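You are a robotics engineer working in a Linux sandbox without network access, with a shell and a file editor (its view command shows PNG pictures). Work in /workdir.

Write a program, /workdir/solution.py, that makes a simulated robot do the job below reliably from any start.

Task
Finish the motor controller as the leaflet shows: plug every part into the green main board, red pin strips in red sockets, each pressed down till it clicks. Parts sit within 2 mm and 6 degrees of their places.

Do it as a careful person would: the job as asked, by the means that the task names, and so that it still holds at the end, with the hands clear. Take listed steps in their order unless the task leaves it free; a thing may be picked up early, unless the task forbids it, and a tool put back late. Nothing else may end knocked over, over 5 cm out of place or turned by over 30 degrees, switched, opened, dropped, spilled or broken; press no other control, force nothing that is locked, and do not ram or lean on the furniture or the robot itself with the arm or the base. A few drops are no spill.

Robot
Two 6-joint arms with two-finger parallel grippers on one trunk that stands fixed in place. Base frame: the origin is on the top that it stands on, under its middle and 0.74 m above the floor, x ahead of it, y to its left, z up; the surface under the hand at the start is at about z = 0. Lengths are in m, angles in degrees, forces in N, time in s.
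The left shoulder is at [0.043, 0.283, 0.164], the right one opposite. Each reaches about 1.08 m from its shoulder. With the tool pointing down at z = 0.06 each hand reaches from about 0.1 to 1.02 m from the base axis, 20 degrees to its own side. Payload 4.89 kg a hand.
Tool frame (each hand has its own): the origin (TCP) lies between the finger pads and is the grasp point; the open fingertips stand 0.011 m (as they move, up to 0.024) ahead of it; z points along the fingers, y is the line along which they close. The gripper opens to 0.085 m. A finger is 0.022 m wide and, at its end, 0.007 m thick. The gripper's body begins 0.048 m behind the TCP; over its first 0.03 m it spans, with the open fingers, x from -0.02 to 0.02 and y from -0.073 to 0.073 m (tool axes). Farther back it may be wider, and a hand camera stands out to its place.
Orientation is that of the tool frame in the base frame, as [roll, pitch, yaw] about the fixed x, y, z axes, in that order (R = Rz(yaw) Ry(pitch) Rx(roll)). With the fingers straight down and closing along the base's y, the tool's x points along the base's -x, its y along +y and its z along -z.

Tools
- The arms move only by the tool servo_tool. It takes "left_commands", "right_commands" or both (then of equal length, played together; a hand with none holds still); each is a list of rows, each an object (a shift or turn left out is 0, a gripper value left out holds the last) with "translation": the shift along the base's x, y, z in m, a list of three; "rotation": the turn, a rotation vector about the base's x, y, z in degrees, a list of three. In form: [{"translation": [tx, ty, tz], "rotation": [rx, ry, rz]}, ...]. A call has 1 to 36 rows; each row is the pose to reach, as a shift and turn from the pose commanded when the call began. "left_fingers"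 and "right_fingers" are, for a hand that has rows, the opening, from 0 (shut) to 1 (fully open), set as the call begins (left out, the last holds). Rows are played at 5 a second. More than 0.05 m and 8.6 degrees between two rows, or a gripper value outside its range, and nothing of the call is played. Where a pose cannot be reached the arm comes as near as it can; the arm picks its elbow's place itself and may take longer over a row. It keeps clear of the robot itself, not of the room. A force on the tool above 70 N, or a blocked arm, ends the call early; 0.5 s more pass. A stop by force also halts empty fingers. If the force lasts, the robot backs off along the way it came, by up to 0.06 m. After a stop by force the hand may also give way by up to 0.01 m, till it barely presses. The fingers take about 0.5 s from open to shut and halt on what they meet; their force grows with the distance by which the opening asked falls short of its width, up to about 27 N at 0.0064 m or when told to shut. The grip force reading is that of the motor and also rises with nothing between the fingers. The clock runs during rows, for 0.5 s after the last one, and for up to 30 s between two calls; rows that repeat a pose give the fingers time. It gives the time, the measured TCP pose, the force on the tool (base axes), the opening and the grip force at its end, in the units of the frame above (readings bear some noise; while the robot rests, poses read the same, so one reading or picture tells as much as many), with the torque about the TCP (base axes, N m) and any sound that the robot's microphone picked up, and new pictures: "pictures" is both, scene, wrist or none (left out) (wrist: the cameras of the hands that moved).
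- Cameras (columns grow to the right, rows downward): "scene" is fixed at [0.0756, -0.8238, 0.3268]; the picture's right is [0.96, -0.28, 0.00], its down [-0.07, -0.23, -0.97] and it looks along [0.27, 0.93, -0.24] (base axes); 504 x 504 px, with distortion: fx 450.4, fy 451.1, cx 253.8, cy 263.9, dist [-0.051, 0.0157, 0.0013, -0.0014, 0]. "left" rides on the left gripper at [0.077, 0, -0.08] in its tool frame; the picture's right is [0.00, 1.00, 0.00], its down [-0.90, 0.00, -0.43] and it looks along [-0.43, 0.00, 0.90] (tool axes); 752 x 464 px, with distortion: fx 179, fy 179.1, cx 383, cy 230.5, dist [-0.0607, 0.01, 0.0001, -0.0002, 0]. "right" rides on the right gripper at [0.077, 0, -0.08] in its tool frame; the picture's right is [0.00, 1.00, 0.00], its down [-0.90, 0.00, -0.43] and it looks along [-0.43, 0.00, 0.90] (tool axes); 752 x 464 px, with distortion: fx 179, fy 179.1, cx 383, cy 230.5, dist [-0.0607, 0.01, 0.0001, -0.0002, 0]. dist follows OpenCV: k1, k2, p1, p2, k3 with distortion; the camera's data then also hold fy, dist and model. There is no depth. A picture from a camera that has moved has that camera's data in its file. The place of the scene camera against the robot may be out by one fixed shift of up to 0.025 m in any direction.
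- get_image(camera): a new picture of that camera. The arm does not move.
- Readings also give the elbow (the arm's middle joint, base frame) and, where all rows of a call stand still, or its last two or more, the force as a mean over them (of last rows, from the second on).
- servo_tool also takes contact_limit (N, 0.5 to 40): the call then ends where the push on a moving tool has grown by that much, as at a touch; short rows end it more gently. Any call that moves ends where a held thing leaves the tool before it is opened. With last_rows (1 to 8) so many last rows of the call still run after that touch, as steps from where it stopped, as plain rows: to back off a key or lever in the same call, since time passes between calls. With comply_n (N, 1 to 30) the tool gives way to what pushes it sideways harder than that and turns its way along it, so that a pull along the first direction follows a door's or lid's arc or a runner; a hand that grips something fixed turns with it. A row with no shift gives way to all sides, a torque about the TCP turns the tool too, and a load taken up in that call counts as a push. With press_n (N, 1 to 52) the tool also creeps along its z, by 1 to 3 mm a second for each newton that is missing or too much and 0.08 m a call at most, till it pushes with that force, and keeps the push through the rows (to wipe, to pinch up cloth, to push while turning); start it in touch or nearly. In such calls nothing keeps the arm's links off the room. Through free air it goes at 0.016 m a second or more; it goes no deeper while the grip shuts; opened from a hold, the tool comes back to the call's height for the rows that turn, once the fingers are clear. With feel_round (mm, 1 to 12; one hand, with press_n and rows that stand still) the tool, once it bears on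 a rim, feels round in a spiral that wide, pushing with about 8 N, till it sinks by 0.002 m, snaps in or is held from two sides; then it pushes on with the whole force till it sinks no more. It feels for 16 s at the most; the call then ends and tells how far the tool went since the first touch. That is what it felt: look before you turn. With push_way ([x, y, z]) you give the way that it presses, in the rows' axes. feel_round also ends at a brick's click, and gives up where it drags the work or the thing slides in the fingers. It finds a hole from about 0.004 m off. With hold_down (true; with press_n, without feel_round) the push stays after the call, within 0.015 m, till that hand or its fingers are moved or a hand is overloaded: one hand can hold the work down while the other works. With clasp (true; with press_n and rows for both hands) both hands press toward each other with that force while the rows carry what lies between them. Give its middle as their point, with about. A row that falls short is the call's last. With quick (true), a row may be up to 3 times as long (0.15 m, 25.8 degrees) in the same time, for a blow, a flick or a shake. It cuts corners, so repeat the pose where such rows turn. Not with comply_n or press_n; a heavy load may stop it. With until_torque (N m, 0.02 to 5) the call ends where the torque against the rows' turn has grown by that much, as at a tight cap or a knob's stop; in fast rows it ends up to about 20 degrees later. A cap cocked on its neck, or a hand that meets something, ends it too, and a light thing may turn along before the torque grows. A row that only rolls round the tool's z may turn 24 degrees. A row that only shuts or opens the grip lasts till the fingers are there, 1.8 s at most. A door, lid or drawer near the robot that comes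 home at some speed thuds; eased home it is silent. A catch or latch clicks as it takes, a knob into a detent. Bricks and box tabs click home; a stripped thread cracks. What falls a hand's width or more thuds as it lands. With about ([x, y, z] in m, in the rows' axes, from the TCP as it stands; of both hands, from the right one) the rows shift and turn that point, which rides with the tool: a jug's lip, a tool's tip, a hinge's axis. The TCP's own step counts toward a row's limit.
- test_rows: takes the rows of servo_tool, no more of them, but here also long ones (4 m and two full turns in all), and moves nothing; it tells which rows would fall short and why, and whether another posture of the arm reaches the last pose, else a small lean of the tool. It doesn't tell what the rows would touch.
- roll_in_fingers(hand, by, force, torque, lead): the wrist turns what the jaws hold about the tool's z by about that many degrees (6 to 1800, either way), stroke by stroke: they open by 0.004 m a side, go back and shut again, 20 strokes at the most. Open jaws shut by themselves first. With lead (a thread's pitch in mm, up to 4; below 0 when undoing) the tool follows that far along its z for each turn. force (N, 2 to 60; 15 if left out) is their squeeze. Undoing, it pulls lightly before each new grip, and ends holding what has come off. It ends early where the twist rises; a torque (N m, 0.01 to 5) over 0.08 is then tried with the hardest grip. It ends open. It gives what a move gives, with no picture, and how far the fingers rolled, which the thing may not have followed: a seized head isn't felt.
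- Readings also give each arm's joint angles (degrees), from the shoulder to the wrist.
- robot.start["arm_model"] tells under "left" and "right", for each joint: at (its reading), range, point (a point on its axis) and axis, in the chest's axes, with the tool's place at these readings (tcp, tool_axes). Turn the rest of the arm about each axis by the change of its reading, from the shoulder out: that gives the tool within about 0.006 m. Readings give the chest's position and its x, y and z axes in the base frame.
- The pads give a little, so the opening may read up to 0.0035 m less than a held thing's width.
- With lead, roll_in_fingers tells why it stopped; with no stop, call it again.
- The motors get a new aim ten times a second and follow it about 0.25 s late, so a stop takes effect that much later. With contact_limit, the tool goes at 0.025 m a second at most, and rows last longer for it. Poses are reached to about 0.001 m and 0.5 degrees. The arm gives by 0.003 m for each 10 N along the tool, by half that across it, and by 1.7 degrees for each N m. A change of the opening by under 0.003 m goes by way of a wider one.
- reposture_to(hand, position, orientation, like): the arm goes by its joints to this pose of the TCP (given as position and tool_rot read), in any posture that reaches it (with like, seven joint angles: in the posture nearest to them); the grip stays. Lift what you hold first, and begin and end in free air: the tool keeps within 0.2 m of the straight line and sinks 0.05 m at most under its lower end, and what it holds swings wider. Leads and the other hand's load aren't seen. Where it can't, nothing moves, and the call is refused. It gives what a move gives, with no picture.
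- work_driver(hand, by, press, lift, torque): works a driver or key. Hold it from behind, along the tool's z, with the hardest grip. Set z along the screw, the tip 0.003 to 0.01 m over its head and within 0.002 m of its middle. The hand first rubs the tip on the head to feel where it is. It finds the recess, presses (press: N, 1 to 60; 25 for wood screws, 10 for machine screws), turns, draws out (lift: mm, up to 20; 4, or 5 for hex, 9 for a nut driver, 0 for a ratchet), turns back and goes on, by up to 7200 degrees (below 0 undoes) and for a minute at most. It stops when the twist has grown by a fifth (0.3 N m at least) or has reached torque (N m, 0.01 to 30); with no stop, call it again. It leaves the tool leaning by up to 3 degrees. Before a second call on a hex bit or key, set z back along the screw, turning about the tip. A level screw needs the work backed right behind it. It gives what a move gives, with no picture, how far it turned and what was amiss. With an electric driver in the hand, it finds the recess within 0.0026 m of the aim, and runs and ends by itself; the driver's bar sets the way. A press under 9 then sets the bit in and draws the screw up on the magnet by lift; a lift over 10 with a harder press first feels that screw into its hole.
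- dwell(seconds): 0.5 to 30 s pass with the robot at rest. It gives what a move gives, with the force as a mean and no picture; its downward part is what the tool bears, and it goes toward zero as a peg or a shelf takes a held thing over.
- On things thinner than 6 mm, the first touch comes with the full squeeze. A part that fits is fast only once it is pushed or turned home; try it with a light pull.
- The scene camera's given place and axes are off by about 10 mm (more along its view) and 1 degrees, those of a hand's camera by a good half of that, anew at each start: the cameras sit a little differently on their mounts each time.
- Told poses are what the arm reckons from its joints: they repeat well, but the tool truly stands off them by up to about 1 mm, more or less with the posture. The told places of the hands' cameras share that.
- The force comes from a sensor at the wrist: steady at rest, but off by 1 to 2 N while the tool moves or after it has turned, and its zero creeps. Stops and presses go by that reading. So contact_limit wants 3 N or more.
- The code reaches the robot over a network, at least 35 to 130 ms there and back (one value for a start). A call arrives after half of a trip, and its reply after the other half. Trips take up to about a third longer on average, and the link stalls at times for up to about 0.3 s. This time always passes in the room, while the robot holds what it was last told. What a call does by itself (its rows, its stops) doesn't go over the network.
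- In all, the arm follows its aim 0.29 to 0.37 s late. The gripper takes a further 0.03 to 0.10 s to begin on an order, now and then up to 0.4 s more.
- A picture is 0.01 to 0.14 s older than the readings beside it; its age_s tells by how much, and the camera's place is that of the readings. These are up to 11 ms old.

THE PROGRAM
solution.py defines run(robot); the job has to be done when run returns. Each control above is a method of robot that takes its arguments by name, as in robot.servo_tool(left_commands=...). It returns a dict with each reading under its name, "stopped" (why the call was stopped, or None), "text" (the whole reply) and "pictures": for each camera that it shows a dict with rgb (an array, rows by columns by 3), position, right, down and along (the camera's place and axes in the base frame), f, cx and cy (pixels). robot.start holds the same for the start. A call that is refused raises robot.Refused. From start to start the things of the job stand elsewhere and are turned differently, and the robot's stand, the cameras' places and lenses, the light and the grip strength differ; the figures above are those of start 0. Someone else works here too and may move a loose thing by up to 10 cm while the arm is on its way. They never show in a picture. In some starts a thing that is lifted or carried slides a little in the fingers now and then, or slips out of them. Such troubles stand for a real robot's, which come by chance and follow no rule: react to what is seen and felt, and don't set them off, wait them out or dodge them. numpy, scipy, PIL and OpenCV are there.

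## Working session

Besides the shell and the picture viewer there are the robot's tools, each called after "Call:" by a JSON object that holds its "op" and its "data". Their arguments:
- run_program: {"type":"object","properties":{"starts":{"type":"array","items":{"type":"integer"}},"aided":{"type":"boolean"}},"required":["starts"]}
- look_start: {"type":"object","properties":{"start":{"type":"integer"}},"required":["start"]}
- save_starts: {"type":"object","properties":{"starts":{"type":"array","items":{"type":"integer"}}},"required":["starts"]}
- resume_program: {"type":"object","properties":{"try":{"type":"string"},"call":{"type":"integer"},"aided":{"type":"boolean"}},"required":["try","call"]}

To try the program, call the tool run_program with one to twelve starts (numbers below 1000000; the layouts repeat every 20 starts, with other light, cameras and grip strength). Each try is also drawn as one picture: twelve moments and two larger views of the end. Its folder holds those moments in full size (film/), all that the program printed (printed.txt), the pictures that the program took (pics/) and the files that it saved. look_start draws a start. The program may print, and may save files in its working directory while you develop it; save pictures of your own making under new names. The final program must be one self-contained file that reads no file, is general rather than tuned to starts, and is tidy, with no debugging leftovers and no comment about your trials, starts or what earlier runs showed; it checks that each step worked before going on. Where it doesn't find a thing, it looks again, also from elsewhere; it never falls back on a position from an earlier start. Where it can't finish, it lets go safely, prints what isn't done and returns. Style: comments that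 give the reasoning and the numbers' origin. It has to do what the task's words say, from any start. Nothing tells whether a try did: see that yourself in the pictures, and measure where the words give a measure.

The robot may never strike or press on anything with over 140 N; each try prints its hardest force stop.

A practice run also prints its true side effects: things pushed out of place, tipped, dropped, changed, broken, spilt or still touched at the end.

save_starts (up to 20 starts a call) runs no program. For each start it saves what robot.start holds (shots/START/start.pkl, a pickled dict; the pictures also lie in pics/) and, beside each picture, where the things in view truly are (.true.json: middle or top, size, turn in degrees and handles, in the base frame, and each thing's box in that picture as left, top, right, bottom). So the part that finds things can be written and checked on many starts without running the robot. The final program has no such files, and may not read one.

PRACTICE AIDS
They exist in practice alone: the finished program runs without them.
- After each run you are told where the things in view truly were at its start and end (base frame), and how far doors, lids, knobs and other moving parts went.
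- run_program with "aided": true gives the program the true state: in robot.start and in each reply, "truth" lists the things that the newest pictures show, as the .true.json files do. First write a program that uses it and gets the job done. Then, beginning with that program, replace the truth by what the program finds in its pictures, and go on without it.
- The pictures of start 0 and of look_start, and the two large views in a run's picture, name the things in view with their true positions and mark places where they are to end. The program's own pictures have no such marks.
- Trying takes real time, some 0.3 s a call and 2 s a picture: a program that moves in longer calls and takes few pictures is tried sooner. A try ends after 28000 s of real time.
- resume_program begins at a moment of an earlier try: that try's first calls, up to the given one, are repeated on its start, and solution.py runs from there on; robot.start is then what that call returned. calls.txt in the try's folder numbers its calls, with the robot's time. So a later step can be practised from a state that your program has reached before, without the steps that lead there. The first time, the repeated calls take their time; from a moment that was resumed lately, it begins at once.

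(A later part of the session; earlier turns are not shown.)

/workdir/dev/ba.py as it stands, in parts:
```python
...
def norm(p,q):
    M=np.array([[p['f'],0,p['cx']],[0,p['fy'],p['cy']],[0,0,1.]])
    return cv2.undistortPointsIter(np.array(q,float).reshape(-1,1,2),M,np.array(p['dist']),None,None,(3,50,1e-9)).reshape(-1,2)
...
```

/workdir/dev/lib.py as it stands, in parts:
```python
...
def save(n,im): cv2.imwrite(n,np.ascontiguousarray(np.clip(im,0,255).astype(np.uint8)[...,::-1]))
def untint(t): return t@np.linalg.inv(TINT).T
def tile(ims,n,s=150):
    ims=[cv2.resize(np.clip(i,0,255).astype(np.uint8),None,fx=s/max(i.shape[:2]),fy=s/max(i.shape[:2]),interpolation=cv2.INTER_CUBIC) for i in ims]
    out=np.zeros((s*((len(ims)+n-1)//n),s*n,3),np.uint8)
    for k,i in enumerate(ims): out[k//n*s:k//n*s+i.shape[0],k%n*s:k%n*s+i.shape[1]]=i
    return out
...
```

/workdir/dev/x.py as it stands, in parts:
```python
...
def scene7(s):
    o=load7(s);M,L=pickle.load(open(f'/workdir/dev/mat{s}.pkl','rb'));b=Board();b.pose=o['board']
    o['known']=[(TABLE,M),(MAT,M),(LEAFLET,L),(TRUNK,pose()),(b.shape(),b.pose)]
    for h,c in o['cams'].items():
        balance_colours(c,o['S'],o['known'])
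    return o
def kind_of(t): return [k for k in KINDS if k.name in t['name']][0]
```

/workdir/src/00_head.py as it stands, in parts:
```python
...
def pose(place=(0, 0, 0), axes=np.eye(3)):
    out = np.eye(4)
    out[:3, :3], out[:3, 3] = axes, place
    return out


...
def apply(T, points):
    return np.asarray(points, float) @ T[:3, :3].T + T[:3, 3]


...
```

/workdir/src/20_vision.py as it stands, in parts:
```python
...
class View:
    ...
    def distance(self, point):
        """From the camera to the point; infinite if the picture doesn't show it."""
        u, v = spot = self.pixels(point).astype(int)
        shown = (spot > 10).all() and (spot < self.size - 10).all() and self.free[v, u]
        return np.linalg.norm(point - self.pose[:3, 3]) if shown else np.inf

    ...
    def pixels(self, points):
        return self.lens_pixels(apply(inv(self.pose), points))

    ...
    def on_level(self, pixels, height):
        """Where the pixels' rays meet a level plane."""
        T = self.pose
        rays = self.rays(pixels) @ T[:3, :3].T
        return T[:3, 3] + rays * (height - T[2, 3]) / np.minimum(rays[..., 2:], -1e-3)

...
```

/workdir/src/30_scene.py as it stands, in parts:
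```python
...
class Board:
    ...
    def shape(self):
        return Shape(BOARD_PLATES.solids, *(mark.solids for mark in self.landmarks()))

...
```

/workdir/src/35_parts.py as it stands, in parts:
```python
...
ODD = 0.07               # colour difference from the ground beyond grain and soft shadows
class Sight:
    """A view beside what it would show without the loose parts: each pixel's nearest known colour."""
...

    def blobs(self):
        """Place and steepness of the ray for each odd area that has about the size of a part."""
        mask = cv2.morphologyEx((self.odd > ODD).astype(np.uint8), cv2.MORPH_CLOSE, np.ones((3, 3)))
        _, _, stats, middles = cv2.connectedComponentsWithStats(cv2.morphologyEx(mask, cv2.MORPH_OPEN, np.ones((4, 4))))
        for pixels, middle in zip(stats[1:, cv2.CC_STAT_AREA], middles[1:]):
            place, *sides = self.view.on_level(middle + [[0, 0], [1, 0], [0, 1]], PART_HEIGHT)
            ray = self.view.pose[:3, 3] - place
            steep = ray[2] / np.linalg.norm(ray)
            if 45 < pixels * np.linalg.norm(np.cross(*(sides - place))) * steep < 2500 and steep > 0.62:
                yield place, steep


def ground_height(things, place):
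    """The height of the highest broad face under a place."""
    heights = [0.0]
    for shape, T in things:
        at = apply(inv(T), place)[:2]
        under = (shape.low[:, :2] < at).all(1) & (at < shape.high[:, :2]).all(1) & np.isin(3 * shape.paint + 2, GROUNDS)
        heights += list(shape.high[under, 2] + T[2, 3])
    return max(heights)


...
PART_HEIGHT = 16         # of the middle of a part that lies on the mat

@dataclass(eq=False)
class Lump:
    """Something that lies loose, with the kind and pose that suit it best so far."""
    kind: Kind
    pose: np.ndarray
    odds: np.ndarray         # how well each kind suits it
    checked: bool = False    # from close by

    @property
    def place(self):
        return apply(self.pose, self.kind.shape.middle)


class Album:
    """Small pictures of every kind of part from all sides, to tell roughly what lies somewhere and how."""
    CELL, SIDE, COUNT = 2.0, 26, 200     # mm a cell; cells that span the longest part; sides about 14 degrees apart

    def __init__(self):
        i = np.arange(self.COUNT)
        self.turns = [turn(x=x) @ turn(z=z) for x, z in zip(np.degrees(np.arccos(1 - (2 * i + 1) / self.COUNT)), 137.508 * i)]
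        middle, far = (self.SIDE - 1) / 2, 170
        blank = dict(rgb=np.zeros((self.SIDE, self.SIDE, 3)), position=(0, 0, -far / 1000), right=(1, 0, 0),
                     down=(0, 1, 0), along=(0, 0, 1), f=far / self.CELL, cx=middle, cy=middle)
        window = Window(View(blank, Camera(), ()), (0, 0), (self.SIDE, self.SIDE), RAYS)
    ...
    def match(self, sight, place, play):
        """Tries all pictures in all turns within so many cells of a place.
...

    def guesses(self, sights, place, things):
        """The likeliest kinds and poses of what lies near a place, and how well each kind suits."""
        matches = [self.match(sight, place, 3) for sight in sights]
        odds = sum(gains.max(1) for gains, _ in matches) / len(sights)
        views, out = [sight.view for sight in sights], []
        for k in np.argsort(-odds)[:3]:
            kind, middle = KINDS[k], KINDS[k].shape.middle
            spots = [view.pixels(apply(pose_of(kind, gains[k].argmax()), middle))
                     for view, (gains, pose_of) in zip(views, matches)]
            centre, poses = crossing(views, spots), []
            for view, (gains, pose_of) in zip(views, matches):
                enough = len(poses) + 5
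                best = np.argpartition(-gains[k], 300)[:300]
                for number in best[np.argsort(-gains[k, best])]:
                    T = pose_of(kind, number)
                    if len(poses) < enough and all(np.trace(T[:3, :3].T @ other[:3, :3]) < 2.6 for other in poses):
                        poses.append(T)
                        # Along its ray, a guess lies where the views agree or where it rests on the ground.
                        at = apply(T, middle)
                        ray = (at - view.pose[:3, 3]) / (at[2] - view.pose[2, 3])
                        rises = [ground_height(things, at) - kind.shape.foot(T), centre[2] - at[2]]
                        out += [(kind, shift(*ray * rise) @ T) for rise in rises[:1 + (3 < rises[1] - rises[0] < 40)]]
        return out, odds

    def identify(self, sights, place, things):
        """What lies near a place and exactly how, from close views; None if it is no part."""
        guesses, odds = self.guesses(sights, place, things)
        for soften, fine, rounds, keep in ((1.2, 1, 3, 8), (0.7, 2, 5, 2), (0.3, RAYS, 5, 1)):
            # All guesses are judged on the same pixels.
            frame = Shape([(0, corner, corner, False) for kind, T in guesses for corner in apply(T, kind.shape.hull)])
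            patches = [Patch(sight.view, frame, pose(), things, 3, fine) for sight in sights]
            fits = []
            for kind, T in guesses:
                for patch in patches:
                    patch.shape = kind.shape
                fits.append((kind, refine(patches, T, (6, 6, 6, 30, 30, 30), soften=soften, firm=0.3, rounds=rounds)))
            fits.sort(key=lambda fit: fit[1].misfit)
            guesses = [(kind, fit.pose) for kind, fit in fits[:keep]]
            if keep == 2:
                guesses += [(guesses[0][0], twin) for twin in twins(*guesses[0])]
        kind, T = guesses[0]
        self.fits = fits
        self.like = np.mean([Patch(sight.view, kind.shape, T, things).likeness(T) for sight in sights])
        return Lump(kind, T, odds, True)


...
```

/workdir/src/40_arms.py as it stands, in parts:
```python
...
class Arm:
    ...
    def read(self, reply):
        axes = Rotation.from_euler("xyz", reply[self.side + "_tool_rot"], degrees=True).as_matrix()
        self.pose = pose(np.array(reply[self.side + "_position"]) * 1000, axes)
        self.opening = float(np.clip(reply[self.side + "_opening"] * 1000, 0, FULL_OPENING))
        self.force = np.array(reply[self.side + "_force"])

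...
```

```bash
cd /workdir; echo ------; cat solution.py; echo ------; cat dev/lib.py; echo ------; cat dev/x.py; echo ------; cat dev/t_cal.py; echo -----; cat dev/t3.py; echo ----; cat dev/collect.py; echo ---; cat dev/t1.py dev/t2.py
```

```text
------
exec(open('/workdir/dev/x.py').read())
def run(robot):
    g=XRig(robot);L,R=g.arms;cal=pickle.load(open('/workdir/runs/008_start5/out.pkl','rb'));out={}
    for a in g.arms:a.camera.mount=cal[a.side]['mount']
    B=shift(372.53,21.9,33.3)@turn(z=-90.65)
    g.move({a:[tool_down(420,a.sign*330,250)] for a in g.arms},opening=30)
    def pick(n,x,y,tipz,yaw,w):
        P=tool_down(x,y,tipz+tip_depth(w),yaw)
        g.go(R,placed(P,[x,y,100]),opening=w+12);g.go(R,shift(z=25)@P);out[n+'_hov']=g.snap(R);g.go(R,P,contact_limit=4,tag=n);out[n+'_pre']=g.snap(R)
        g.go(R,R.aim,opening=0,tag='shut');g.go(R,placed(P,[x-30,y,100]));out[n+'_up']=g.snap(R)
    C=shift(330,-60,190)
    def show(n,yaws):
        LP=C@turn(x=-45)@turn(z=90)@DOWN
        for k,yaw in enumerate(yaws):
            g.go(R,C@turn(x=45)@turn(z=yaw)@shift(z=26)@DOWN)
            if k==0:g.go(L,LP@shift(-130,0,0),LP@shift(-75,0,33),opening=0)
            out[n+'_show%d'%k]=g.snap(L)
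        g.go(L,LP@shift(-130,0,0),tool_down(400,300,200))
    def put(n,place,yaw,tipz,w):
        P=B@shift(*place)@turn(z=yaw)@shift(z=tipz+tip_depth(w))@DOWN
        g.go(R,shift(z=40)@P,shift(z=10)@P,tag='over');out[n+'_over']=g.snap(R)
        g.go(R,shift(z=-2)@P,contact_limit=3,tag='in');print('  gap',(R.pose-P)[2,3]);out[n+'_in']=g.snap(R)
        if (R.pose-P)[2,3]>3: g.go(R,R.aim,press_n=10,feel_round=2.5,tag='feel')
        for f in (6,12,20):g.go(R,R.aim,R.aim,R.aim,press_n=f,tag='press')
        g.go(R,R.aim,opening=w+8);g.go(R,shift(z=40)@P);out[n+'_done']=g.snap(R)
        o=robot.get_image(camera='right');print([(t['centre'],t['yaw'],t['tilt']) for t in o['truth'] if n in t['name']])
    pick('buzzer',479,-227,18.5,5,14);show('buzzer',(-60,-15,30,75));put('buzzer',(17,-42),90,4.5,14)
    pick('terminal',494,-163,22,-15,21);show('terminal',(-90,-30,30,90));put('terminal',(50,-42),-90,8,21)
    pick('fuse',327,-244,9,30,19);show('fuse',(-90,-30,30,90))
    pickle.dump(out,open('out.pkl','wb'))
------
import os;os.environ['OPENBLAS_NUM_THREADS']='1'
import glob,pickle,time,sys
for _f in sorted(glob.glob('/workdir/src/*.py')): exec(compile(open(_f).read(),_f,'exec'))
np.set_printoptions(precision=2,suppress=True,linewidth=170)
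def save(n,im): cv2.imwrite(n,np.ascontiguousarray(np.clip(im,0,255).astype(np.uint8)[...,::-1]))
def untint(t): return t@np.linalg.inv(TINT).T
def tile(ims,n,s=150):
    ims=[cv2.resize(np.clip(i,0,255).astype(np.uint8),None,fx=s/max(i.shape[:2]),fy=s/max(i.shape[:2]),interpolation=cv2.INTER_CUBIC) for i in ims]
    out=np.zeros((s*((len(ims)+n-1)//n),s*n,3),np.uint8)
    for k,i in enumerate(ims): out[k//n*s:k//n*s+i.shape[0],k%n*s:k%n*s+i.shape[1]]=i
    return out
def tcp(o,h): return pose(np.array(o[h+'_position'])*1e3,Rotation.from_euler('xyz',o[h+'_tool_rot'],degrees=True).as_matrix())
def moved(s,x,y,z=0): return Shape([(p,l+[x,y,z],h+[x,y,z],r) for p,l,h,r in s.solids])
def tune(make,x,groups,its=3,d=.25,spread=(2,2,2,3,3,3),sig=1.):
    """groups: list of [patches,pose]; joint GN over shape numbers and poses by finite differences"""
    names=list(x);v=np.array([x[k] for k in names],float);v0=v.copy()
    def sh(v): return make(**dict(zip(names,v)))
    def res(P,s,T):
        r=[]
        for p in P: p.shape=s;p.compare(T,0,.02);r.append(((p.seen-p.model)*p.usable[...,None]).reshape(-1,3))
        return np.vstack(r)
    for it in range(its):
        H=np.eye(len(v))*(NOISE/sig)**2;g=H@(v0-v);s0=sh(v);S=[(sh(v+e*d),sh(v-e*d)) for e in np.eye(len(v))]
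        for G in groups:
            P=G[0]
            for p in P:p.shape=s0
            G[1]=T=refine(P,G[1],spread,firm=.02).pose;r=res(P,s0,T);w=np.repeat((1+(r*r).sum(1)/OUTLIER**2)**-.5,3)
            J=np.array([(res(P,b,T)-res(P,a,T)).ravel()/2/d for a,b in S]+[(res(P,s0,nudged(T,-e))-res(P,s0,nudged(T,e))).ravel()/2/e.max() for e in np.diag([.25]*3+[1]*3)])
            A=(J*w)@J.T;b=(J*w)@r.ravel();n=len(v);A[n:,n:]+=np.diag(NOISE**2/np.square(spread));K=A[:n,n:]@np.linalg.inv(A[n:,n:])
            H+=A[:n,:n]-K@A[n:,:n];g+=b[:n]-K@b[n:]
        v=v+np.clip(np.linalg.solve(H,g),-1,1)
    for G in groups: res(G[0],sh(v),G[1])
    return {k:round(float(a),2) for k,a in zip(names,v)}
def mkview(o,h,cam): return View(o['pictures'][h],cam,[(hand_shape(o[k+'_opening']*1e3),tcp(o,k)) for k in ('left','right')])
def load7(s):
    o=pickle.load(open(f'/workdir/runs/007_start{s}/out.pkl','rb'));c=pickle.load(open(f'/workdir/dev/cal_007_start{s}.pkl','rb'))
    cams={h:Camera(c[h][0]) for h in c};o['cams']=cams;o['board']=c['left'][1]
    o['S']=[mkview(r,h,cams[h]) for r in o['survey'] for h in cams]
    o['things']=list({(t['name'],tuple(t['centre'])):t for r in o['survey'] for t in r['truth']}.values())
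    return o
------
exec(open('/workdir/dev/lib.py').read())
KNOWN=('time','left_','right_','chest','left joints','right joints')
def extra(o): return [l[:260] for l in o['text'].split('\n') if l and not l.startswith(KNOWN)]
class XRig(Rig):
    def go(s,a,*way,tag='',**k):
        o=s.move({a:list(way)},**k);e=extra(o)
        if tag or e: print(tag,a.side[0],o['time'],'at',a.pose[:3,3].round(1),'err',(a.pose-way[-1])[:3,3].round(1),turn_between(way[-1],a.pose).round(1),'F',a.force,'op %.1f'%a.opening,e or '')
        return o
    def snap(s,a):
        v=s.look(a);return dict(rgb=v.rgb,told=v.told,focal=v.focal,centre=v.centre,lens=v.lens,size=v.size,mount=a.camera.mount,gain=a.camera.gain,side=a.side,arms={b.side:(b.opening,b.pose) for b in s.arms})
def unsnap(d,cam=None):
    v=View.__new__(View);v.__dict__.update({k:d[k] for k in ('rgb','told','focal','centre','lens','size')});v.camera=cam or Camera(d['mount'],d['gain']);v.hands=[(hand_shape(o),T) for o,T in d['arms'].values()];return v
def scene7(s):
    o=load7(s);M,L=pickle.load(open(f'/workdir/dev/mat{s}.pkl','rb'));b=Board();b.pose=o['board']
    o['known']=[(TABLE,M),(MAT,M),(LEAFLET,L),(TRUNK,pose()),(b.shape(),b.pose)]
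    for h,c in o['cams'].items():
        balance_colours(c,o['S'],o['known'])
    return o
def kind_of(t): return [k for k in KINDS if k.name in t['name']][0]
------
exec(open('/workdir/dev/lib.py').read())
for d in sys.argv[1:]:
    o=pickle.load(open(d+'/out.pkl','rb'));res={}
    for h in ('left','right'):
        t=time.time();cam=Camera();b=Board();V=[mkview(r,h,cam) for r in o[h]]
        S=[(v,b.fit(v,b.search([v]))) for v in V];S=[s for s in S if s[1] is not None]
        T=calibrate(cam,S)
        print(d[-7:],h[0],len(S),step_between(pose(),cam.mount),T[:3,3],'%.2f %.2f'%(heading(T),lean(T)),'rms %.2f'%cam.res.std(),np.array([np.median([Patch(v,m,T,(),4).likeness(T) for m in b.landmarks()]) for v in V]),'t %.1f'%(time.time()-t))
        res[h]=(cam.mount,T)
    pickle.dump(res,open('dev/cal_'+d.split('/')[-1]+'.pkl','wb'))
-----
exec(open('/workdir/dev/x.py').read())
A=Album();ims=[];rng=np.random.default_rng(0);t0=time.time()
for d in pickle.load(open('dev/close.pkl','rb')):
    t=d['t'];c=np.array(t['centre'])*1e3;S=[Sight(v,d['known']) for v in d['V']]
    l=A.identify(S,c+rng.normal(0,2,3),d['known']);dy=wrap(heading(l.pose)-t['yaw']);ok=l.kind is kind_of(t) and abs(lean(l.pose)-t['tilt'])<5 and (abs(dy)<4 or 'buz' in t['name'] or 'fuse' in t['name'] and abs(dy)>176)
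    rival=[f.misfit/A.fits[0][1].misfit for k,f in A.fits if k is not l.kind or apart(f.pose,l.pose)[1]>30][0]
    if not ok or A.like<.45 or rival<1.15 and not any(w in t['name'] for w in('fuse','buz')): print(d['s'],'%-22s'%t['name'],l.kind.name[:6],(l.place-c).round(1),'tilt %.0f/%d dyaw %.0f like %.2f rival %.2f'%(lean(l.pose),t['tilt'],dy,A.like,rival),'' if ok else 'BAD')
    if not ok:
        for v in d['V']:
            p=Patch(v,l.kind.shape,l.pose,d['known']);p.compare(l.pose,0,.3);ims+=[untint(p.seen),untint(p.model)]
print(time.time()-t0);save('/tmp/a.png',tile(ims,12,120))
----
exec(open('/workdir/src/00_head.py').read())
import pickle,time
class Arm:
    def __init__(s,robot,h):
        s.r=robot;s.h=h;s.sg=1 if h=='left' else -1;s.base=np.array([60,420.*s.sg]);s.aim=s.meas(robot.start)
    def meas(s,o): return pose(np.array(o[s.h+'_position'])*1e3,Rotation.from_euler('xyz',o[s.h+'_tool_rot'],degrees=True).as_matrix())
    def az(s,T):
        d=T[:2,3]-242*T[:2,2]-s.base
        return np.degrees(np.arctan2(d[1],d[0])+s.sg*np.arcsin(min(1,127/np.linalg.norm(d))))
    def co(s,T):
        v=swing(-UP,T[:3,2]);a=s.az(T)
        return np.r_[T[:3,3],v[:2],a+wrap(heading(inv(turn(*v))@T@DOWN)-a)]
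    def rows(s,*way):
        c=s.co(s.aim);out=[]
        for T in way:
            e=s.co(T);d=e-c;n=int(max(np.linalg.norm(d[:3])/48,np.linalg.norm(d[3:])/8.3))+1
            for i in range(1,n+1):
                q=c+d*i/n;P=shift(*q[:3])@turn(*q[3:5])@turn(z=q[5])@DOWN
                out.append(dict(translation=((P-s.aim)[:3,3]/1e3).tolist(),rotation=turn_between(s.aim,P).tolist()))
            c=e
        return out
def go(robot,moves,**k):
    rows={a:a.rows(*w) for a,w in moves.items()};n=max(map(len,rows.values()))+1
    o=robot.servo_tool(**{a.h+'_commands':r+r[-1:]*(n-len(r)) for a,r in rows.items()},**k)
    for a,w in moves.items():
        d,an=apart(w[-1],a.meas(o));a.aim=w[-1] if d<2 and an<.6 else a.meas(o)
        if d>=2: print('short',a.h,w[-1][:3,3],[l[:200] for l in o['text'].split('\n') if 'reach' in l or 'stop' in l])
    return o
def run(robot):
    t0=time.time()
    L,R=Arm(robot,'left'),Arm(robot,'right');out=dict(survey=[],left=[],right=[],parts=[])
    for x,y in ((520,140),(290,140),(330,370),(520,400)):
        out['survey'].append(go(robot,{a:[tool_down(x,y*a.sg,140)] for a in (L,R)},pictures='wrist',left_fingers=.4,right_fingers=.4))
    th={(t['name'],tuple(t['centre'])):t for o in out['survey'] for t in o['truth']}
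    b=np.array([t for t in th.values() if 'main' in t['name']][0]['centre'])*1e3
    todo=[t for t in th.values() if not any(w in t['name'] for w in ('main','leaflet','mat'))]
    for a,other in ((L,R),(R,L)):
        for yaw in (-100,-10,70):
            T=turn(z=yaw*a.sg)@DOWN
            out[a.h].append(go(robot,{a:[placed(T,[b[0],b[1],90])@shift(x=-70)],other:[tool_down(420,other.sg*520,250)]},pictures='wrist'))
            out[a.h][-1]['pictures'].pop(other.h)
        def mine(t):
            c=np.array(t['centre'][:2])*1e3;own=L if c[1]>0 else R
            return (own is a)==(np.linalg.norm(c-own.base)>250)
        for t in sorted(filter(mine,todo),key=lambda t:t['centre'][1]*a.sg):
            c=np.array(t['centre'])*1e3
            out['parts'].append((t,a.h,[go(robot,{a:[tool_down(c[0]+(15 if c[0]<480 else -10),c[1]+d*a.sg,75)]},pictures='wrist') for d in (-45,45)]))
        if a is L:
            go(robot,{a:[tool_down(420,400,200)]})
            if abs(b[0]-327)<1:
                for r in (170,190,210,230,250):
                    o=robot.test_rows(left_commands=a.rows(tool_down(60+r*.85,420-r*.527,100),tool_down(60+r*.85,420-r*.527,35)));print(r,o)
    pickle.dump(out,open('out.pkl','wb'));print('T',t0%1e4,time.time()-t0)
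---
exec(open('/workdir/dev/x.py').read())
for s in (18,5,1):
    o=load7(s);views=o['S']
    image = top_view(views, 22, 4)
    yaws = np.add.outer([-90, 90], row(21, 1.5)).ravel()
    x, y, yaw = match_plan(image * np.float32([0, 1, 1]) - blurred(image * np.float32([0, 1, 1]), 5), 4, MAT, yaws);print(x,y,yaw)
    T=shift(x,y)@turn(z=yaw);ims=[]
    for soften, margin, fine in ((2.0, 10, 1), (1.0, 6, 2), (0.0, 4, RAYS)):
        P= [Patch(min(views, key=lambda view: view.distance(apply(T, mark.middle))), mark, T, (), margin, fine) for mark in HOLDERS]
        T = refine(P, T, (10, 10, 0.01, 0.001, 0.001, 3), soften=soften, firm=0.03 + soften / 2).pose
        print(T[:3,3],heading(T),np.array([p.likeness(T) for p in P]))
exec(open('/workdir/dev/x.py').read())
for s in (1,5,6,8,9,18):
    o=load7(s);t=time.time();M=find_mat(o['S']);print(s,[(t['centre'],t['yaw']) for t in o['things'] if 'mat' in t['name'] or 'leaf' in t['name']])
    if M is None: continue
    L=find_leaflet(o['S'],M);print('   ',M[:3,3],heading(M),L[:3,3]+[96,0,0],heading(L),time.time()-t)
    pickle.dump((M,L),open(f'dev/mat{s}.pkl','wb'))
```

View /workdir/start0/pics/000_scene.png

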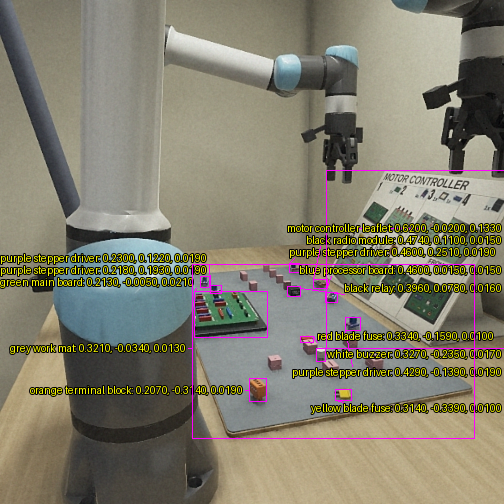

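```bash
cd /workdir && ls runs/010_start5 runs/010_start5/film runs/007_start1 shots/0 shots/0/pics; python3 -c "
import json
d=json.load(open('shots/0/pics/000_scene.true.json'))
print(json.dumps(d)[:3000])
"
```

```text
runs/007_start1:
calls.txt
film
film.png
out.pkl
pics
printed.txt
solution.py

runs/010_start5:
calls.txt
film
film.png
out.pkl
pics
printed.txt
solution.py

runs/010_start5/film:
00_0s.png
01_10s.png
02_18s.png
03_33s.png
04_43s.png
05_50s.png
06_63s.png
07_69s.png
08_83s.png
09_98s.png
10_106s.png
11_119s.png

shots/0:
pics
start.pkl

shots/0/pics:
000_left.json
000_left.png
000_left.true.json
000_right.json
000_right.png
000_right.true.json
000_scene.json
000_scene.png
000_scene.true.json
{"time_s": 0.0, "things": [{"name": "green main board", "centre": [0.213, -0.005, 0.021], "size": [0.2, 0.144, 0.025], "yaw": 88.0, "tilt": 0, "foot_top_z": [0.008, 0.033], "box": [194, 291, 267, 337]}, {"name": "purple stepper driver", "centre": [0.218, 0.193, 0.019], "size": [0.015, 0.02, 0.021], "yaw": -19.0, "tilt": 0, "foot_top_z": [0.008, 0.029], "box": [200, 276, 209, 287]}, {"name": "purple stepper driver", "centre": [0.23, 0.122, 0.019], "size": [0.015, 0.02, 0.021], "yaw": 49.0, "tilt": 0, "foot_top_z": [0.008, 0.029], "box": [210, 285, 221, 293]}, {"name": "purple stepper driver", "centre": [0.46, 0.251, 0.019], "size": [0.015, 0.02, 0.021], "yaw": 95.0, "tilt": 0, "foot_top_z": [0.008, 0.029], "box": [289, 263, 299, 272]}, {"name": "purple stepper driver", "centre": [0.429, -0.139, 0.019], "size": [0.015, 0.02, 0.021], "yaw": -72.0, "tilt": 0, "foot_top_z": [0.008, 0.029], "box": [345, 317, 360, 330]}, {"name": "blue processor board", "centre": [0.46, 0.015, 0.015], "size": [0.046, 0.018, 0.014], "yaw": 55.0, "tilt": 0, "foot_top_z": [0.008, 0.022], "box":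 [325, 292, 337, 302]}, {"name": "black radio module", "centre": [0.474, 0.11, 0.015], "size": [0.025, 0.024, 0.013], "yaw": 95.0, "tilt": 0, "foot_top_z": [0.008, 0.021], "box": [313, 279, 327, 288]}, {"name": "black relay", "centre": [0.396, 0.078, 0.016], "size": [0.023, 0.016, 0.031], "yaw": -180.0, "tilt": 90, "foot_top_z": [0.008, 0.024], "box": [287, 286, 300, 296]}, {"name": "red blade fuse", "centre": [0.334, -0.159, 0.01], "size": [0.019, 0.005, 0.019], "yaw": -4.0, "tilt": 86, "foot_top_z": [0.007, 0.014], "box": [300, 336, 313, 342]}, {"name": "yellow blade fuse", "centre": [0.314, -0.339, 0.01], "size": [0.019, 0.005, 0.019], "yaw": 71.0, "tilt": 86, "foot_top_z": [0.007, 0.014], "box": [335, 389, 351, 400]}, {"name": "orange terminal block", "centre": [0.207, -0.314, 0.019], "size": [0.021, 0.013, 0.022], "yaw": -76.0, "tilt": 0, "foot_top_z": [0.008, 0.03], "box": [249, 378, 266, 401]}, {"name": "white buzzer", "centre": [0.327, -0.235, 0.017], "size": [0.014, 0.014, 0.017], "yaw": 93.0, "tilt": 0, "foot_top_z": [0.008, 0.025], "box": [316, 348, 325, 361]}, {"name": "motor controller leaflet", "centre": [0.62, -0.02, 0.133], "size": [0.42, 0.193, 0.265], "yaw": -90.0, "tilt": 0, "foot_top_z": [0.0, 0.265], "box": [326, 170, 522, 348]}, {"name": "grey work mat", "centre": [0.321, -0.034, 0.013], "size": [0.68, 0.34, 0.026], "yaw": -89.0, "tilt": 0, "foot_top_z": [0.0, 0.027], "box": [192, 264, 474, 438]}]}
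```

```bash
cd /workdir && python3 -c "
import json,glob
for s in range(20):
    th={}
    for f in glob.glob(f'shots/{s}/pics/*.true.json'):
        for t in json.load(open(f))['things']: th[(t['name'],tuple(t['centre']))]=t
    ab={'green main board':'B','purple stepper driver':'d','blue processor board':'c','black radio module':'ra','black relay':'re','red blade fuse':'fr','yellow blade fuse':'fy','orange terminal block':'t','white buzzer':'bz','motor controller leaflet':'L','grey work mat':'M'}
    print(s,len(th),' '.join('%s(%d,%d%s%s)'%(ab.get(t['name'],t['name']),t['centre'][0]*1e3,t['centre'][1]*1e3,',y%d'%t['yaw'] if t['name'][:3]=='gre' else '',',T%d'%t['tilt'] if t['tilt']>5 and 'fuse' not in t['name'] else '') for t in sorted(th.values(),key=lambda t:ab.get(t['name'],'z'))))
"; python3 -c "
import pickle
d=pickle.load(open('/workdir/shots/0/start.pkl','rb'));print(d.keys());print(d['arm_model'])"
```

```text
0 14 B(213,-5,y88) L(620,-20) M(321,-34,y-89) bz(327,-235) c(460,15) d(218,193) d(230,122) d(460,251) d(429,-139) fr(334,-159) fy(314,-339) ra(474,110) re(396,78,T90) t(207,-314)
1 14 B(327,124,y-89) L(609,124) M(322,124,y-89) bz(181,43) c(342,428) d(207,259) d(278,264) d(445,-19) d(475,391) fr(197,-56) fy(370,-94) ra(504,209,T149) re(263,-121,T90) t(216,166)
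2 13 B(323,-2,y-88) L(614,-14) bz(418,-30) c(389,359,T14) d(287,133) d(351,279) d(178,-17) d(228,-94) fr(426,109) fy(326,-208) ra(287,239) re(338,132) t(486,-125)
3 14 B(331,10,y-88) L(620,30) M(326,10,y-88) bz(443,-137) c(251,234) d(436,180) d(334,140) d(197,-35) d(369,301) fr(222,-143) fy(185,-128) ra(485,232) re(214,70) t(353,-223)
4 14 B(334,72,y-91) L(620,80) M(329,72,y-91) bz(203,24) c(406,405) d(467,192) d(318,276) d(437,105) d(496,75) fr(263,-68) fy(447,-154) ra(214,147) re(425,-235) t(314,-244)
5 14 B(372,21,y-91) L(670,41) M(367,21,y-91) bz(479,-227) c(310,281) d(477,267) d(502,162) d(272,-42) d(468,223) fr(327,-244) fy(430,-141) ra(334,220) re(552,27,T90) t(494,-163)
6 14 B(337,-30,y-89) L(620,-20) M(332,-30,y-89) bz(318,-329) c(275,207) d(424,307) d(449,51) d(453,-117) d(361,346,T109) fr(215,-41) fy(224,-200) ra(366,167) re(174,-253) t(251,-321)
7 13 B(283,90,y-171) L(670,130) bz(332,-36) c(250,227) d(418,199) d(523,446) d(442,36) d(296,277) fr(458,-185) fy(490,-116) ra(487,58) re(481,177) t(422,-147)
8 14 B(321,-1,y-162) L(658,50) M(373,30,y-90) bz(228,-232) c(565,366,T87) d(378,343) d(474,77) d(517,173) d(480,354) fr(508,-260) fy(221,-146) ra(367,250,T26) re(293,-228) t(285,-124)
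9 14 B(413,-72,y-111) L(661,-50) M(375,-70,y-90) bz(369,-371) c(404,107) d(524,234) d(500,114) d(361,282) d(480,320,T106) fr(519,-248) fy(239,-70) ra(175,-164,T180) re(285,32) t(207,-236)
10 14 B(222,62,y178) L(570,30) M(275,30,y-90) bz(214,-142) c(368,413) d(411,204) d(296,353) d(309,242) d(237,212) fr(166,-212) fy(343,-162) ra(386,104) re(391,-178) t(290,-84)
11 14 B(325,61,y-81) L(609,194) M(314,101,y-91) bz(390,-187) c(405,230) d(294,276) d(230,294) d(478,134) d(433,376) fr(320,-176) fy(225,-169) ra(149,-14) re(462,213) t(423,-231)
12 14 B(316,-33,y95) L(620,-20) M(311,1,y-86) bz(261,-291) c(419,305) d(475,33) d(184,168) d(234,202) d(446,-58) fr(255,141) fy(404,-197) ra(419,147) re(358,-314) t(413,13)
13 13 B(238,-88,y-123) L(669,-21) bz(504,-93) c(461,11) d(409,289) d(297,219) d(519,-43) d(433,192) fr(256,-322) fy(530,-159) ra(519,218) re(487,70) t(337,-310)
14 14 B(250,0,y89) L(670,30) M(375,30,y-90) bz(261,-193) c(428,206) d(361,40) d(338,283) d(250,143) d(417,388) fr(520,61) fy(513,-169) ra(414,-119) re(278,-230) t(487,19)
15 14 B(330,130,y-90) L(616,80) M(325,130,y-90) bz(300,6) c(470,295) d(431,122) d(275,283) d(477,382) d(180,22) fr(425,-164) fy(439,-133) ra(385,485) re(206,-48) t(368,-6)
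16 14 B(252,68,y-94) L(665,101) M(375,80,y-90) bz(370,60) c(320,287) d(473,108) d(532,306) d(400,22) d(354,404) fr(434,51) fy(491,-216) ra(424,-49) re(369,-253) t(387,-16)
17 14 B(385,-82,y-89) L(670,-70) M(380,-82,y-89) bz(272,-216) c(462,121,T6) d(492,230) d(523,119) d(538,-33) d(510,24) fr(491,-166) fy(274,-169) ra(273,158) re(252,-270) t(240,-352)
18 14 B(237,-145,y132) L(613,-96) M(325,-120,y-90) bz(419,-113) c(401,-59) d(441,67) d(323,10) d(438,266) d(421,207) fr(462,-420) fy(476,-126) ra(475,208) re(314,-478,T90) t(427,-167)
19 14 B(330,80,y-90) L(620,80) M(325,80,y-90) bz(297,-175) c(356,448) d(350,408) d(202,90) d(253,225) d(443,-113) fr(271,-218) fy(481,-19) ra(483,140) re(166,-14) t(478,-134)
dict_keys(['stopped', 'text', 'time', 'left_position', 'left_tool_rot', 'left_force', 'left_ft_torque', 'left_opening', 'left_gripper_force', 'left_joint angles', 'left_elbow', 'right_position', 'right_tool_rot', 'right_force', 'right_ft_torque', 'right_opening', 'right_gripper_force', 'right_joint angles', 'right_elbow', 'chest position', 'chest axes', 'pictures', 'arm_model'])
{'left': {'at': [7.14, 5.89, 0.0, 98.33, 104.21, 89.97, 7.18], 'range': [[-170.0, 170.0], [-95.0, 112.0], [0.0, 0.0], [2.0, 164.0], [-66.0, 273.0], [-170.0, 170.0], [-175.0, 175.0]], 'point': [[0.06, 0.42, 0.0], [0.0429, 0.2831, 0.0], [0.0429, 0.2831, 0.0], [0.1024, 0.4076, 0.4228], [0.4795, 0.3604, 0.3265], [0.4637, 0.2344, 0.3265], [0.5629, 0.2219, 0.2265]], 'axis': [[0.0, 0.0, -1.0], [0.1243, 0.9922, 0.0], [0.0, 0.0, 0.0], [0.1243, 0.9922, 0.0], [-0.1243, -0.9922, 0.0], [0.9922, -0.1243, -0.0001], [0.0001, 0.0005, 1.0]], 'slides': [False, False, False, False, False, False, False], 'tcp': [0.5629, 0.2218, 0.0845], 'tool_axes': [[-1.0, -0.0008, 0.0001], [-0.0008, 1.0, -0.0005], [-0.0001, -0.0005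, -1.0]]}, 'right': {'at': [5.15, 5.17, 0.0, 92.98, 98.13, 90.0, 5.13], 'range': [[-170.0, 170.0], [-95.0, 112.0], [0.0, 0.0], [2.0, 164.0], [-66.0, 273.0], [-170.0, 170.0], [-175.0, 175.0]], 'point': [[0.06, -0.42, 0.0], [0.0476, -0.2826, 0.0], [0.0476, -0.2826, 0.0], [0.0975, -0.4096, 0.4233], [0.484, -0.3747, 0.3677], [0.4726, -0.2482, 0.3677], [0.5721, -0.2393, 0.2677]], 'axis': [[0.0, 0.0, 1.0], [-0.0898, 0.996, 0.0], [0.0, 0.0, 0.0], [-0.0898, 0.996, 0.0], [0.0898, -0.996, 0.0], [-0.996, -0.0898, 0.0003], [-0.0003, 0.0, -1.0]], 'slides': [False, False, False, False, False, False, False], 'tcp': [0.5721, -0.2392, 0.1257], 'tool_axes': [[-1.0, -0.0004, 0.0003], [-0.0004, 1.0, 0.0], [-0.0003, 0.0, -1.0]]}}
```

```bash
cd /workdir && cat runs/010_start5/printed.txt | cut -c1-330 | head -50
```

```text
buzzer r 7.0 at [ 478.6 -227.1   42.9] err [-0.4 -0.1 -0.1] [-0.2 -0.  -0.2] F [0.1 0.3 0.3] op 25.6 
shut r 9.0 at [ 478.6 -227.2   42.7] err [-0.4 -0.2 -0.3] [-0.2 -0.  -0.2] F [0.2 0.2 0.2] op 14.0 
over r 32.8 at [329.9   5.2  71.9] err [-0.4 -0.2 -0.4] [ 0.2  0.1 -0.1] F [ 0.5 -0.4 -0.5] op 14.0 
in r 34.3 at [329.8   4.6  66.5] err [-0.5 -0.8  6.2] [ 0.1  0.1 -0.2] F [-0.1  0.1 -0.4] op 14.0 ["stopped in row 2 (right hand): the force on the tool changed by as much as was asked; the commanded pose now lies on the row's line, as far along as the tool got"]
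  gap 4.219568547200346
feel r 36.5 at [330.5   4.4  61.5] err [ 0.7 -0.2 -5. ] [-0.3 -0.1  0. ] F [-0.2  0.   1.5] op 14.0 ['the right tool went since the first touch: [0.0001, -0.0001, -0.0008]', 'heard: snap', 'stopped in row 2 (right hand): it sank and bears again, or is held from two sides; the commanded pose is now the measured one']
press r 38.1 at [330.5   4.4  61.5] err [0. 0. 0.] [0. 0. 0.] F [-0.9 -1.1  5.6] op 14.0 
press r 39.7 at [330.5   4.4  61.5] err [0. 0. 0.] [0. 0. 0.] F [-2.2 -2.4 11.1] op 14.0 
press r 41.3 at [330.6   4.5  61.5] err [0.1 0.1 0. ] [0. 0. 0.] F [-4.5 -4.6 21.5] op 14.0 
[([0.33, 0.004, 0.036], -91.0, 0)]
terminal r 49.9 at [ 493.3 -162.7   38.6] err [-0.7  0.3 -7.7] [ 0.1 -0.1  0. ] F [ 0.2  0.3 -0.1] op 32.4 
shut r 51.4 at [ 493.3 -162.7   38.5] err [-0.7  0.3 -7.8] [ 0.1 -0.1  0. ] F [ 0.2  0.3 -0.5] op 20.9 
over r 77.1 at [329.1 -27.5  67.9] err [-0.9  0.1 -7.7] [-0.  -0.2  0.1] F [ 2.9  1.7 -1.2] op 20.9 
in r 78.5 at [329.2 -27.7  63.4] err [-0.8 -0.1 -0.2] [-0.  -0.1  0.1] F [0.3 0.7 1.3] op 20.9 ["stopped in row 2 (right hand): the force on the tool changed by as much as was asked; the commanded pose now lies on the row's line, as far along as the tool got"]
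  gap -2.1821961869479978
press r 80.2 at [329.3 -27.6  63.3] err [ 0.1  0.1 -0.1] [0. 0. 0.] F [-0.2  0.1  5.5] op 20.9 
press r 81.8 at [330.3 -28.2  59.4] err [ 1.  -0.6 -3.9] [-0.2 -0.3 -0.1] F [ 3.  -3.6  1.6] op 20.9 
press r 83.4 at [330.5 -28.3  57.7] err [ 0.2 -0.1 -1.7] [0.2 0.1 0.2] F [ 0.3 -7.7 21. ] op 21.2 ['heard: snap']
[([0.329, -0.028, 0.038], -91.0, 0)]
fuse r 94.8 at [ 326.  -243.4   31.7] err [-1.   0.6 -1.7] [0.2 0.  0. ] F [-0.7  0.9  0.3] op 30.8 ["stopped in row 2 (right hand): the force on the tool changed by as much as was asked; the commanded pose now lies on the row's line, as far along as the tool got"]
shut r 96.4 at [ 326.  -243.2   32.2] err [0.  0.2 0.5] [ 0.  -0.1  0. ] F [ 0.  -0.1  1.8] op 19.3 
```

```bash
cd /workdir && python3 - <<'EOF'
import re
p='src/35_parts.py';s=open(p).read()
old=s[s.index('    def blobs(self):'):s.index('def ground_height')]
new='''    def blobs(self):
        """Place and steepness of the ray for each odd area, or for each piece of one too big for a part."""
        mask = cv2.morphologyEx((self.odd > ODD).astype(np.uint8), cv2.MORPH_CLOSE, np.ones((3, 3)))
        labels = cv2.connectedComponents(cv2.morphologyEx(mask, cv2.MORPH_OPEN, np.ones((4, 4))))[1]
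        for v, u in ndimage.value_indices(labels, ignore_value=0).values():
            spots = np.c_[u, v]
            place, *sides = self.view.on_level(spots.mean(0) + [[0, 0], [1, 0], [0, 1]], PART_HEIGHT)
            ray = self.view.pose[:3, 3] - place
            steep = ray[2] / np.linalg.norm(ray)
            area = len(spots) * np.linalg.norm(np.cross(*(sides - place))) * steep
            # A fuse shows 45 square mm at the least, the processor board 800 at the most.
            if 45 < area < 4000 and steep > 0.6:
                yield place, steep
                if area > 900:
                    along = spots @ np.linalg.eigh(np.cov(spots.T))[1][:, 1]
                    for piece in np.array_split(spots[np.argsort(along)], int(area / 450)):
                        yield self.view.on_level(piece.mean(0), PART_HEIGHT), steep


'''
s=s.replace(old,new)
old=s[s.index('@dataclass(eq=False)\nclass Lump'):s.index('class Album')]
new='''@dataclass(eq=False)
class Hint:
    """A place at which something seems to lie."""
    place: np.ndarray
    odds: np.ndarray         # how well each kind suits it

    def promise(self, kind):
        own = self.odds[KINDS.index(kind)]
        return own * (max(own, 0) / self.odds.max()) ** 8


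@dataclass(eq=False)
class Lump:
    """A part that lies loose."""
    kind: Kind
    pose: np.ndarray

    @property
    def place(self):
        return apply(self.pose, self.kind.shape.middle)


'''
s=s.replace(old,new)
s=s.replace('''    def guesses(self, sights, place, things):''','''    def hints(self, sights, wanted):
        """What seems to lie at wanted places, each thing as the steepest look shows it; the clearest first."""
        blobs = [(steep, place, sight) for sight in sights for place, steep in sight.blobs() if wanted(place)]
        taken = []
        for _, place, sight in sorted(blobs, key=lambda blob: -blob[0]):
            if all(np.linalg.norm(place - other) > (6 if sight is its_sight else 15) for other, its_sight in taken):
                taken.append((place, sight))
        hints = [Hint(place, self.match(sight, place, 1)[0].max(1)) for place, sight in taken]
        return sorted((hint for hint in hints if hint.odds.max() > 0.05), key=lambda hint: -hint.odds.max())

    def guesses(self, sights, place, things):''')
s=s.replace('''        """The likeliest kinds and poses of what lies near a place, and how well each kind suits."""''','''        """The likeliest kinds and poses of what lies near a place."""''')
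s=s.replace("        return out, odds\n","        return out\n").replace("guesses, odds = self.guesses","guesses = self.guesses")
s=s.replace("return Lump(kind, T, odds, True)","return Lump(kind, T)")
open(p,'w').write(s)
EOF
cat > dev/t7.py <<'EOF'
exec(open('/workdir/dev/x.py').read())
A=Album()
for s in (1,5,6,8,9,18):
    o=scene7(s);t0=time.time();S=[Sight(v,o['known']) for v in o['S']];t1=time.time();L=o['known'][2][1]
    def wanted(p):
        q=apply(inv(L),p);return q[2]>0 or abs(q[1])>215
    H=A.hints(S,wanted);parts=[t for t in o['things'] if not any(w in t['name'] for w in ('main','leaflet','mat'))]
    print(s,len(H),'t %.1f %.1f'%(t1-t0,time.time()-t1),end=' | ')
    used=set()
    for t in parts:
        c=np.array(t['centre'])*1e3;k=kind_of(t);R=sorted(H,key=lambda h:-h.promise(k));i=[i for i,h in enumerate(R) if np.linalg.norm((h.place-c)[:2])<20]
        used|={id(R[j]) for j in i}
        print('%s:%s'%(k.name[:3],'%d(%.1f,%.0f)'%(i[0],R[i[0]].odds.max(),np.linalg.norm((R[i[0]].place-c)[:2])) if i else 'MISS'),end=' ')
    print('\n    false',[(*h.place[:2].astype(int).tolist(),round(float(h.odds.max()),1)) for h in H if id(h) not in used][:6])
EOF
python3 dev/t7.py
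```

```text
1 17 t 1.3 1.1 | ste:3(0.4,3) ste:2(0.8,2) ste:1(0.8,1) ste:0(0.9,2) pro:0(1.1,12) rad:0(0.6,5) rel:MISS red:0(8.6,4) yel:0(9.3,5) ter:0(5.4,3) buz:0(1.0,3) 
    false [(263, 118, 0.2), (587, 346, 0.2), (275, 211, 0.2), (327, 406, 0.1), (261, 160, 0.1), (283, 72, 0.1)]
5 24 t 1.4 1.2 | ste:0(1.0,3) ste:3(0.7,3) ste:1(1.0,3) ste:4(0.5,1) pro:0(1.5,5) rad:0(1.0,3) rel:0(0.4,6) red:0(8.3,3) yel:0(0.7,4) ter:0(6.2,4) buz:0(1.0,3) 
    false [(409, 91, 1.0), (331, 289, 0.8), (405, 100, 0.7), (454, -138, 0.5), (424, -55, 0.5), (423, 57, 0.4)]
6 17 t 1.4 1.2 | ste:3(0.2,3) ste:1(0.7,2) ste:0(0.7,1) ste:2(0.6,5) pro:0(1.2,3) rad:3(0.2,11) rel:0(0.3,2) red:0(2.1,2) yel:0(4.6,2) ter:0(2.4,4) buz:0(0.5,6) 
    false [(270, -48, 0.3), (603, -235, 0.2), (557, 201, 0.1), (291, -76, 0.1), (392, -32, 0.1), (282, 49, 0.1)]
8 18 t 1.3 0.9 | ste:2(0.8,2) ste:1(1.2,1) ste:3(0.6,1) ste:0(1.2,3) pro:0(3.1,6) rad:1(0.4,7) rel:0(0.2,6) red:0(4.3,3) yel:0(4.4,2) ter:0(4.8,2) buz:1(0.7,4) 
    false [(263, -64, 1.2), (262, -52, 0.6), (415, -22, 0.2), (261, -39, 0.2), (261, -87, 0.1), (279, -55, 0.1)]
9 16 t 1.4 0.9 | ste:3(0.4,1) ste:2(0.7,2) ste:1(1.5,10) ste:0(2.0,5) pro:0(1.3,1) rad:1(1.1,3) rel:0(0.5,2) red:0(4.5,4) yel:2(3.3,1) ter:0(3.1,2) buz:1(1.2,3) 
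    false [(440, -77, 0.3), (423, -107, 0.2), (411, -52, 0.2), (388, -73, 0.1), (436, -43, 0.1)]
18 18 t 1.2 1.0 | ste:2(0.8,1) ste:1(0.8,1) ste:0(1.6,7) ste:3(0.7,2) pro:0(1.9,4) rad:1(0.5,4) rel:0(1.0,5) red:0(9.0,3) yel:0(6.8,3) ter:0(4.3,2) buz:0(1.0,1) 
    false [(229, -98, 0.8), (229, -104, 0.8), (229, -92, 0.8), (228, -117, 0.6), (229, -79, 0.5), (247, -106, 0.2)]
```

```bash
cd /workdir && cat > dev/t8.py <<'EOF'
exec(open('/workdir/dev/x.py').read())
A=Album();o=scene7(1);S=[Sight(v,o['known']) for v in o['S']];c=np.array([263,-121,16.]);ims=[]
for s in S:
    if s.view.distance(c)<450:
        u,v=s.view.pixels(c).astype(int);a=np.s_[max(0,v-30):v+30,u-30:u+30];ims+=[untint(s.seen[a]),untint(s.bare[a]),np.repeat(s.odd[a][...,None]*1000,3,2)]
        for p,st in s.blobs():
            if np.linalg.norm(p-c)<40: print(p,st,A.match(s,p,1)[0].max(1),A.match(s,p,3)[0].max(1))
save('/tmp/a.png',tile(ims,6,150))
EOF
python3 dev/t8.py
```

```text
[ 265.62 -124.17   16.  ] 0.6026168225016598 [ 0.3   0.37  0.49  0.62 -0.17 -0.11  0.22 -1.16] [ 0.34  0.37  0.5   0.62 -0.07 -0.03  0.23 -1.1 ]
[ 254.52 -123.27   16.  ] 0.9798604042879586 [-0.16 -0.04 -0.01 -0.08 -0.5  -0.32 -0.01 -2.02] [-0.16 -0.04 -0.01  0.   -0.47 -0.28  0.03 -1.89]
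[ 275.65 -130.07   16.  ] 0.9570498187641668 [-0.13 -0.03 -0.01 -0.03 -0.46 -0.34  0.03 -1.92] [-0.11 -0.01  0.    0.02 -0.46 -0.33  0.04 -1.81]
[ 263.52 -122.92   16.  ] 0.6291260623318413 [ 0.19  0.28  0.35  0.54 -0.3  -0.22  0.21 -1.35] [ 0.29  0.32  0.39  0.54 -0.29 -0.21  0.23 -1.34]
```

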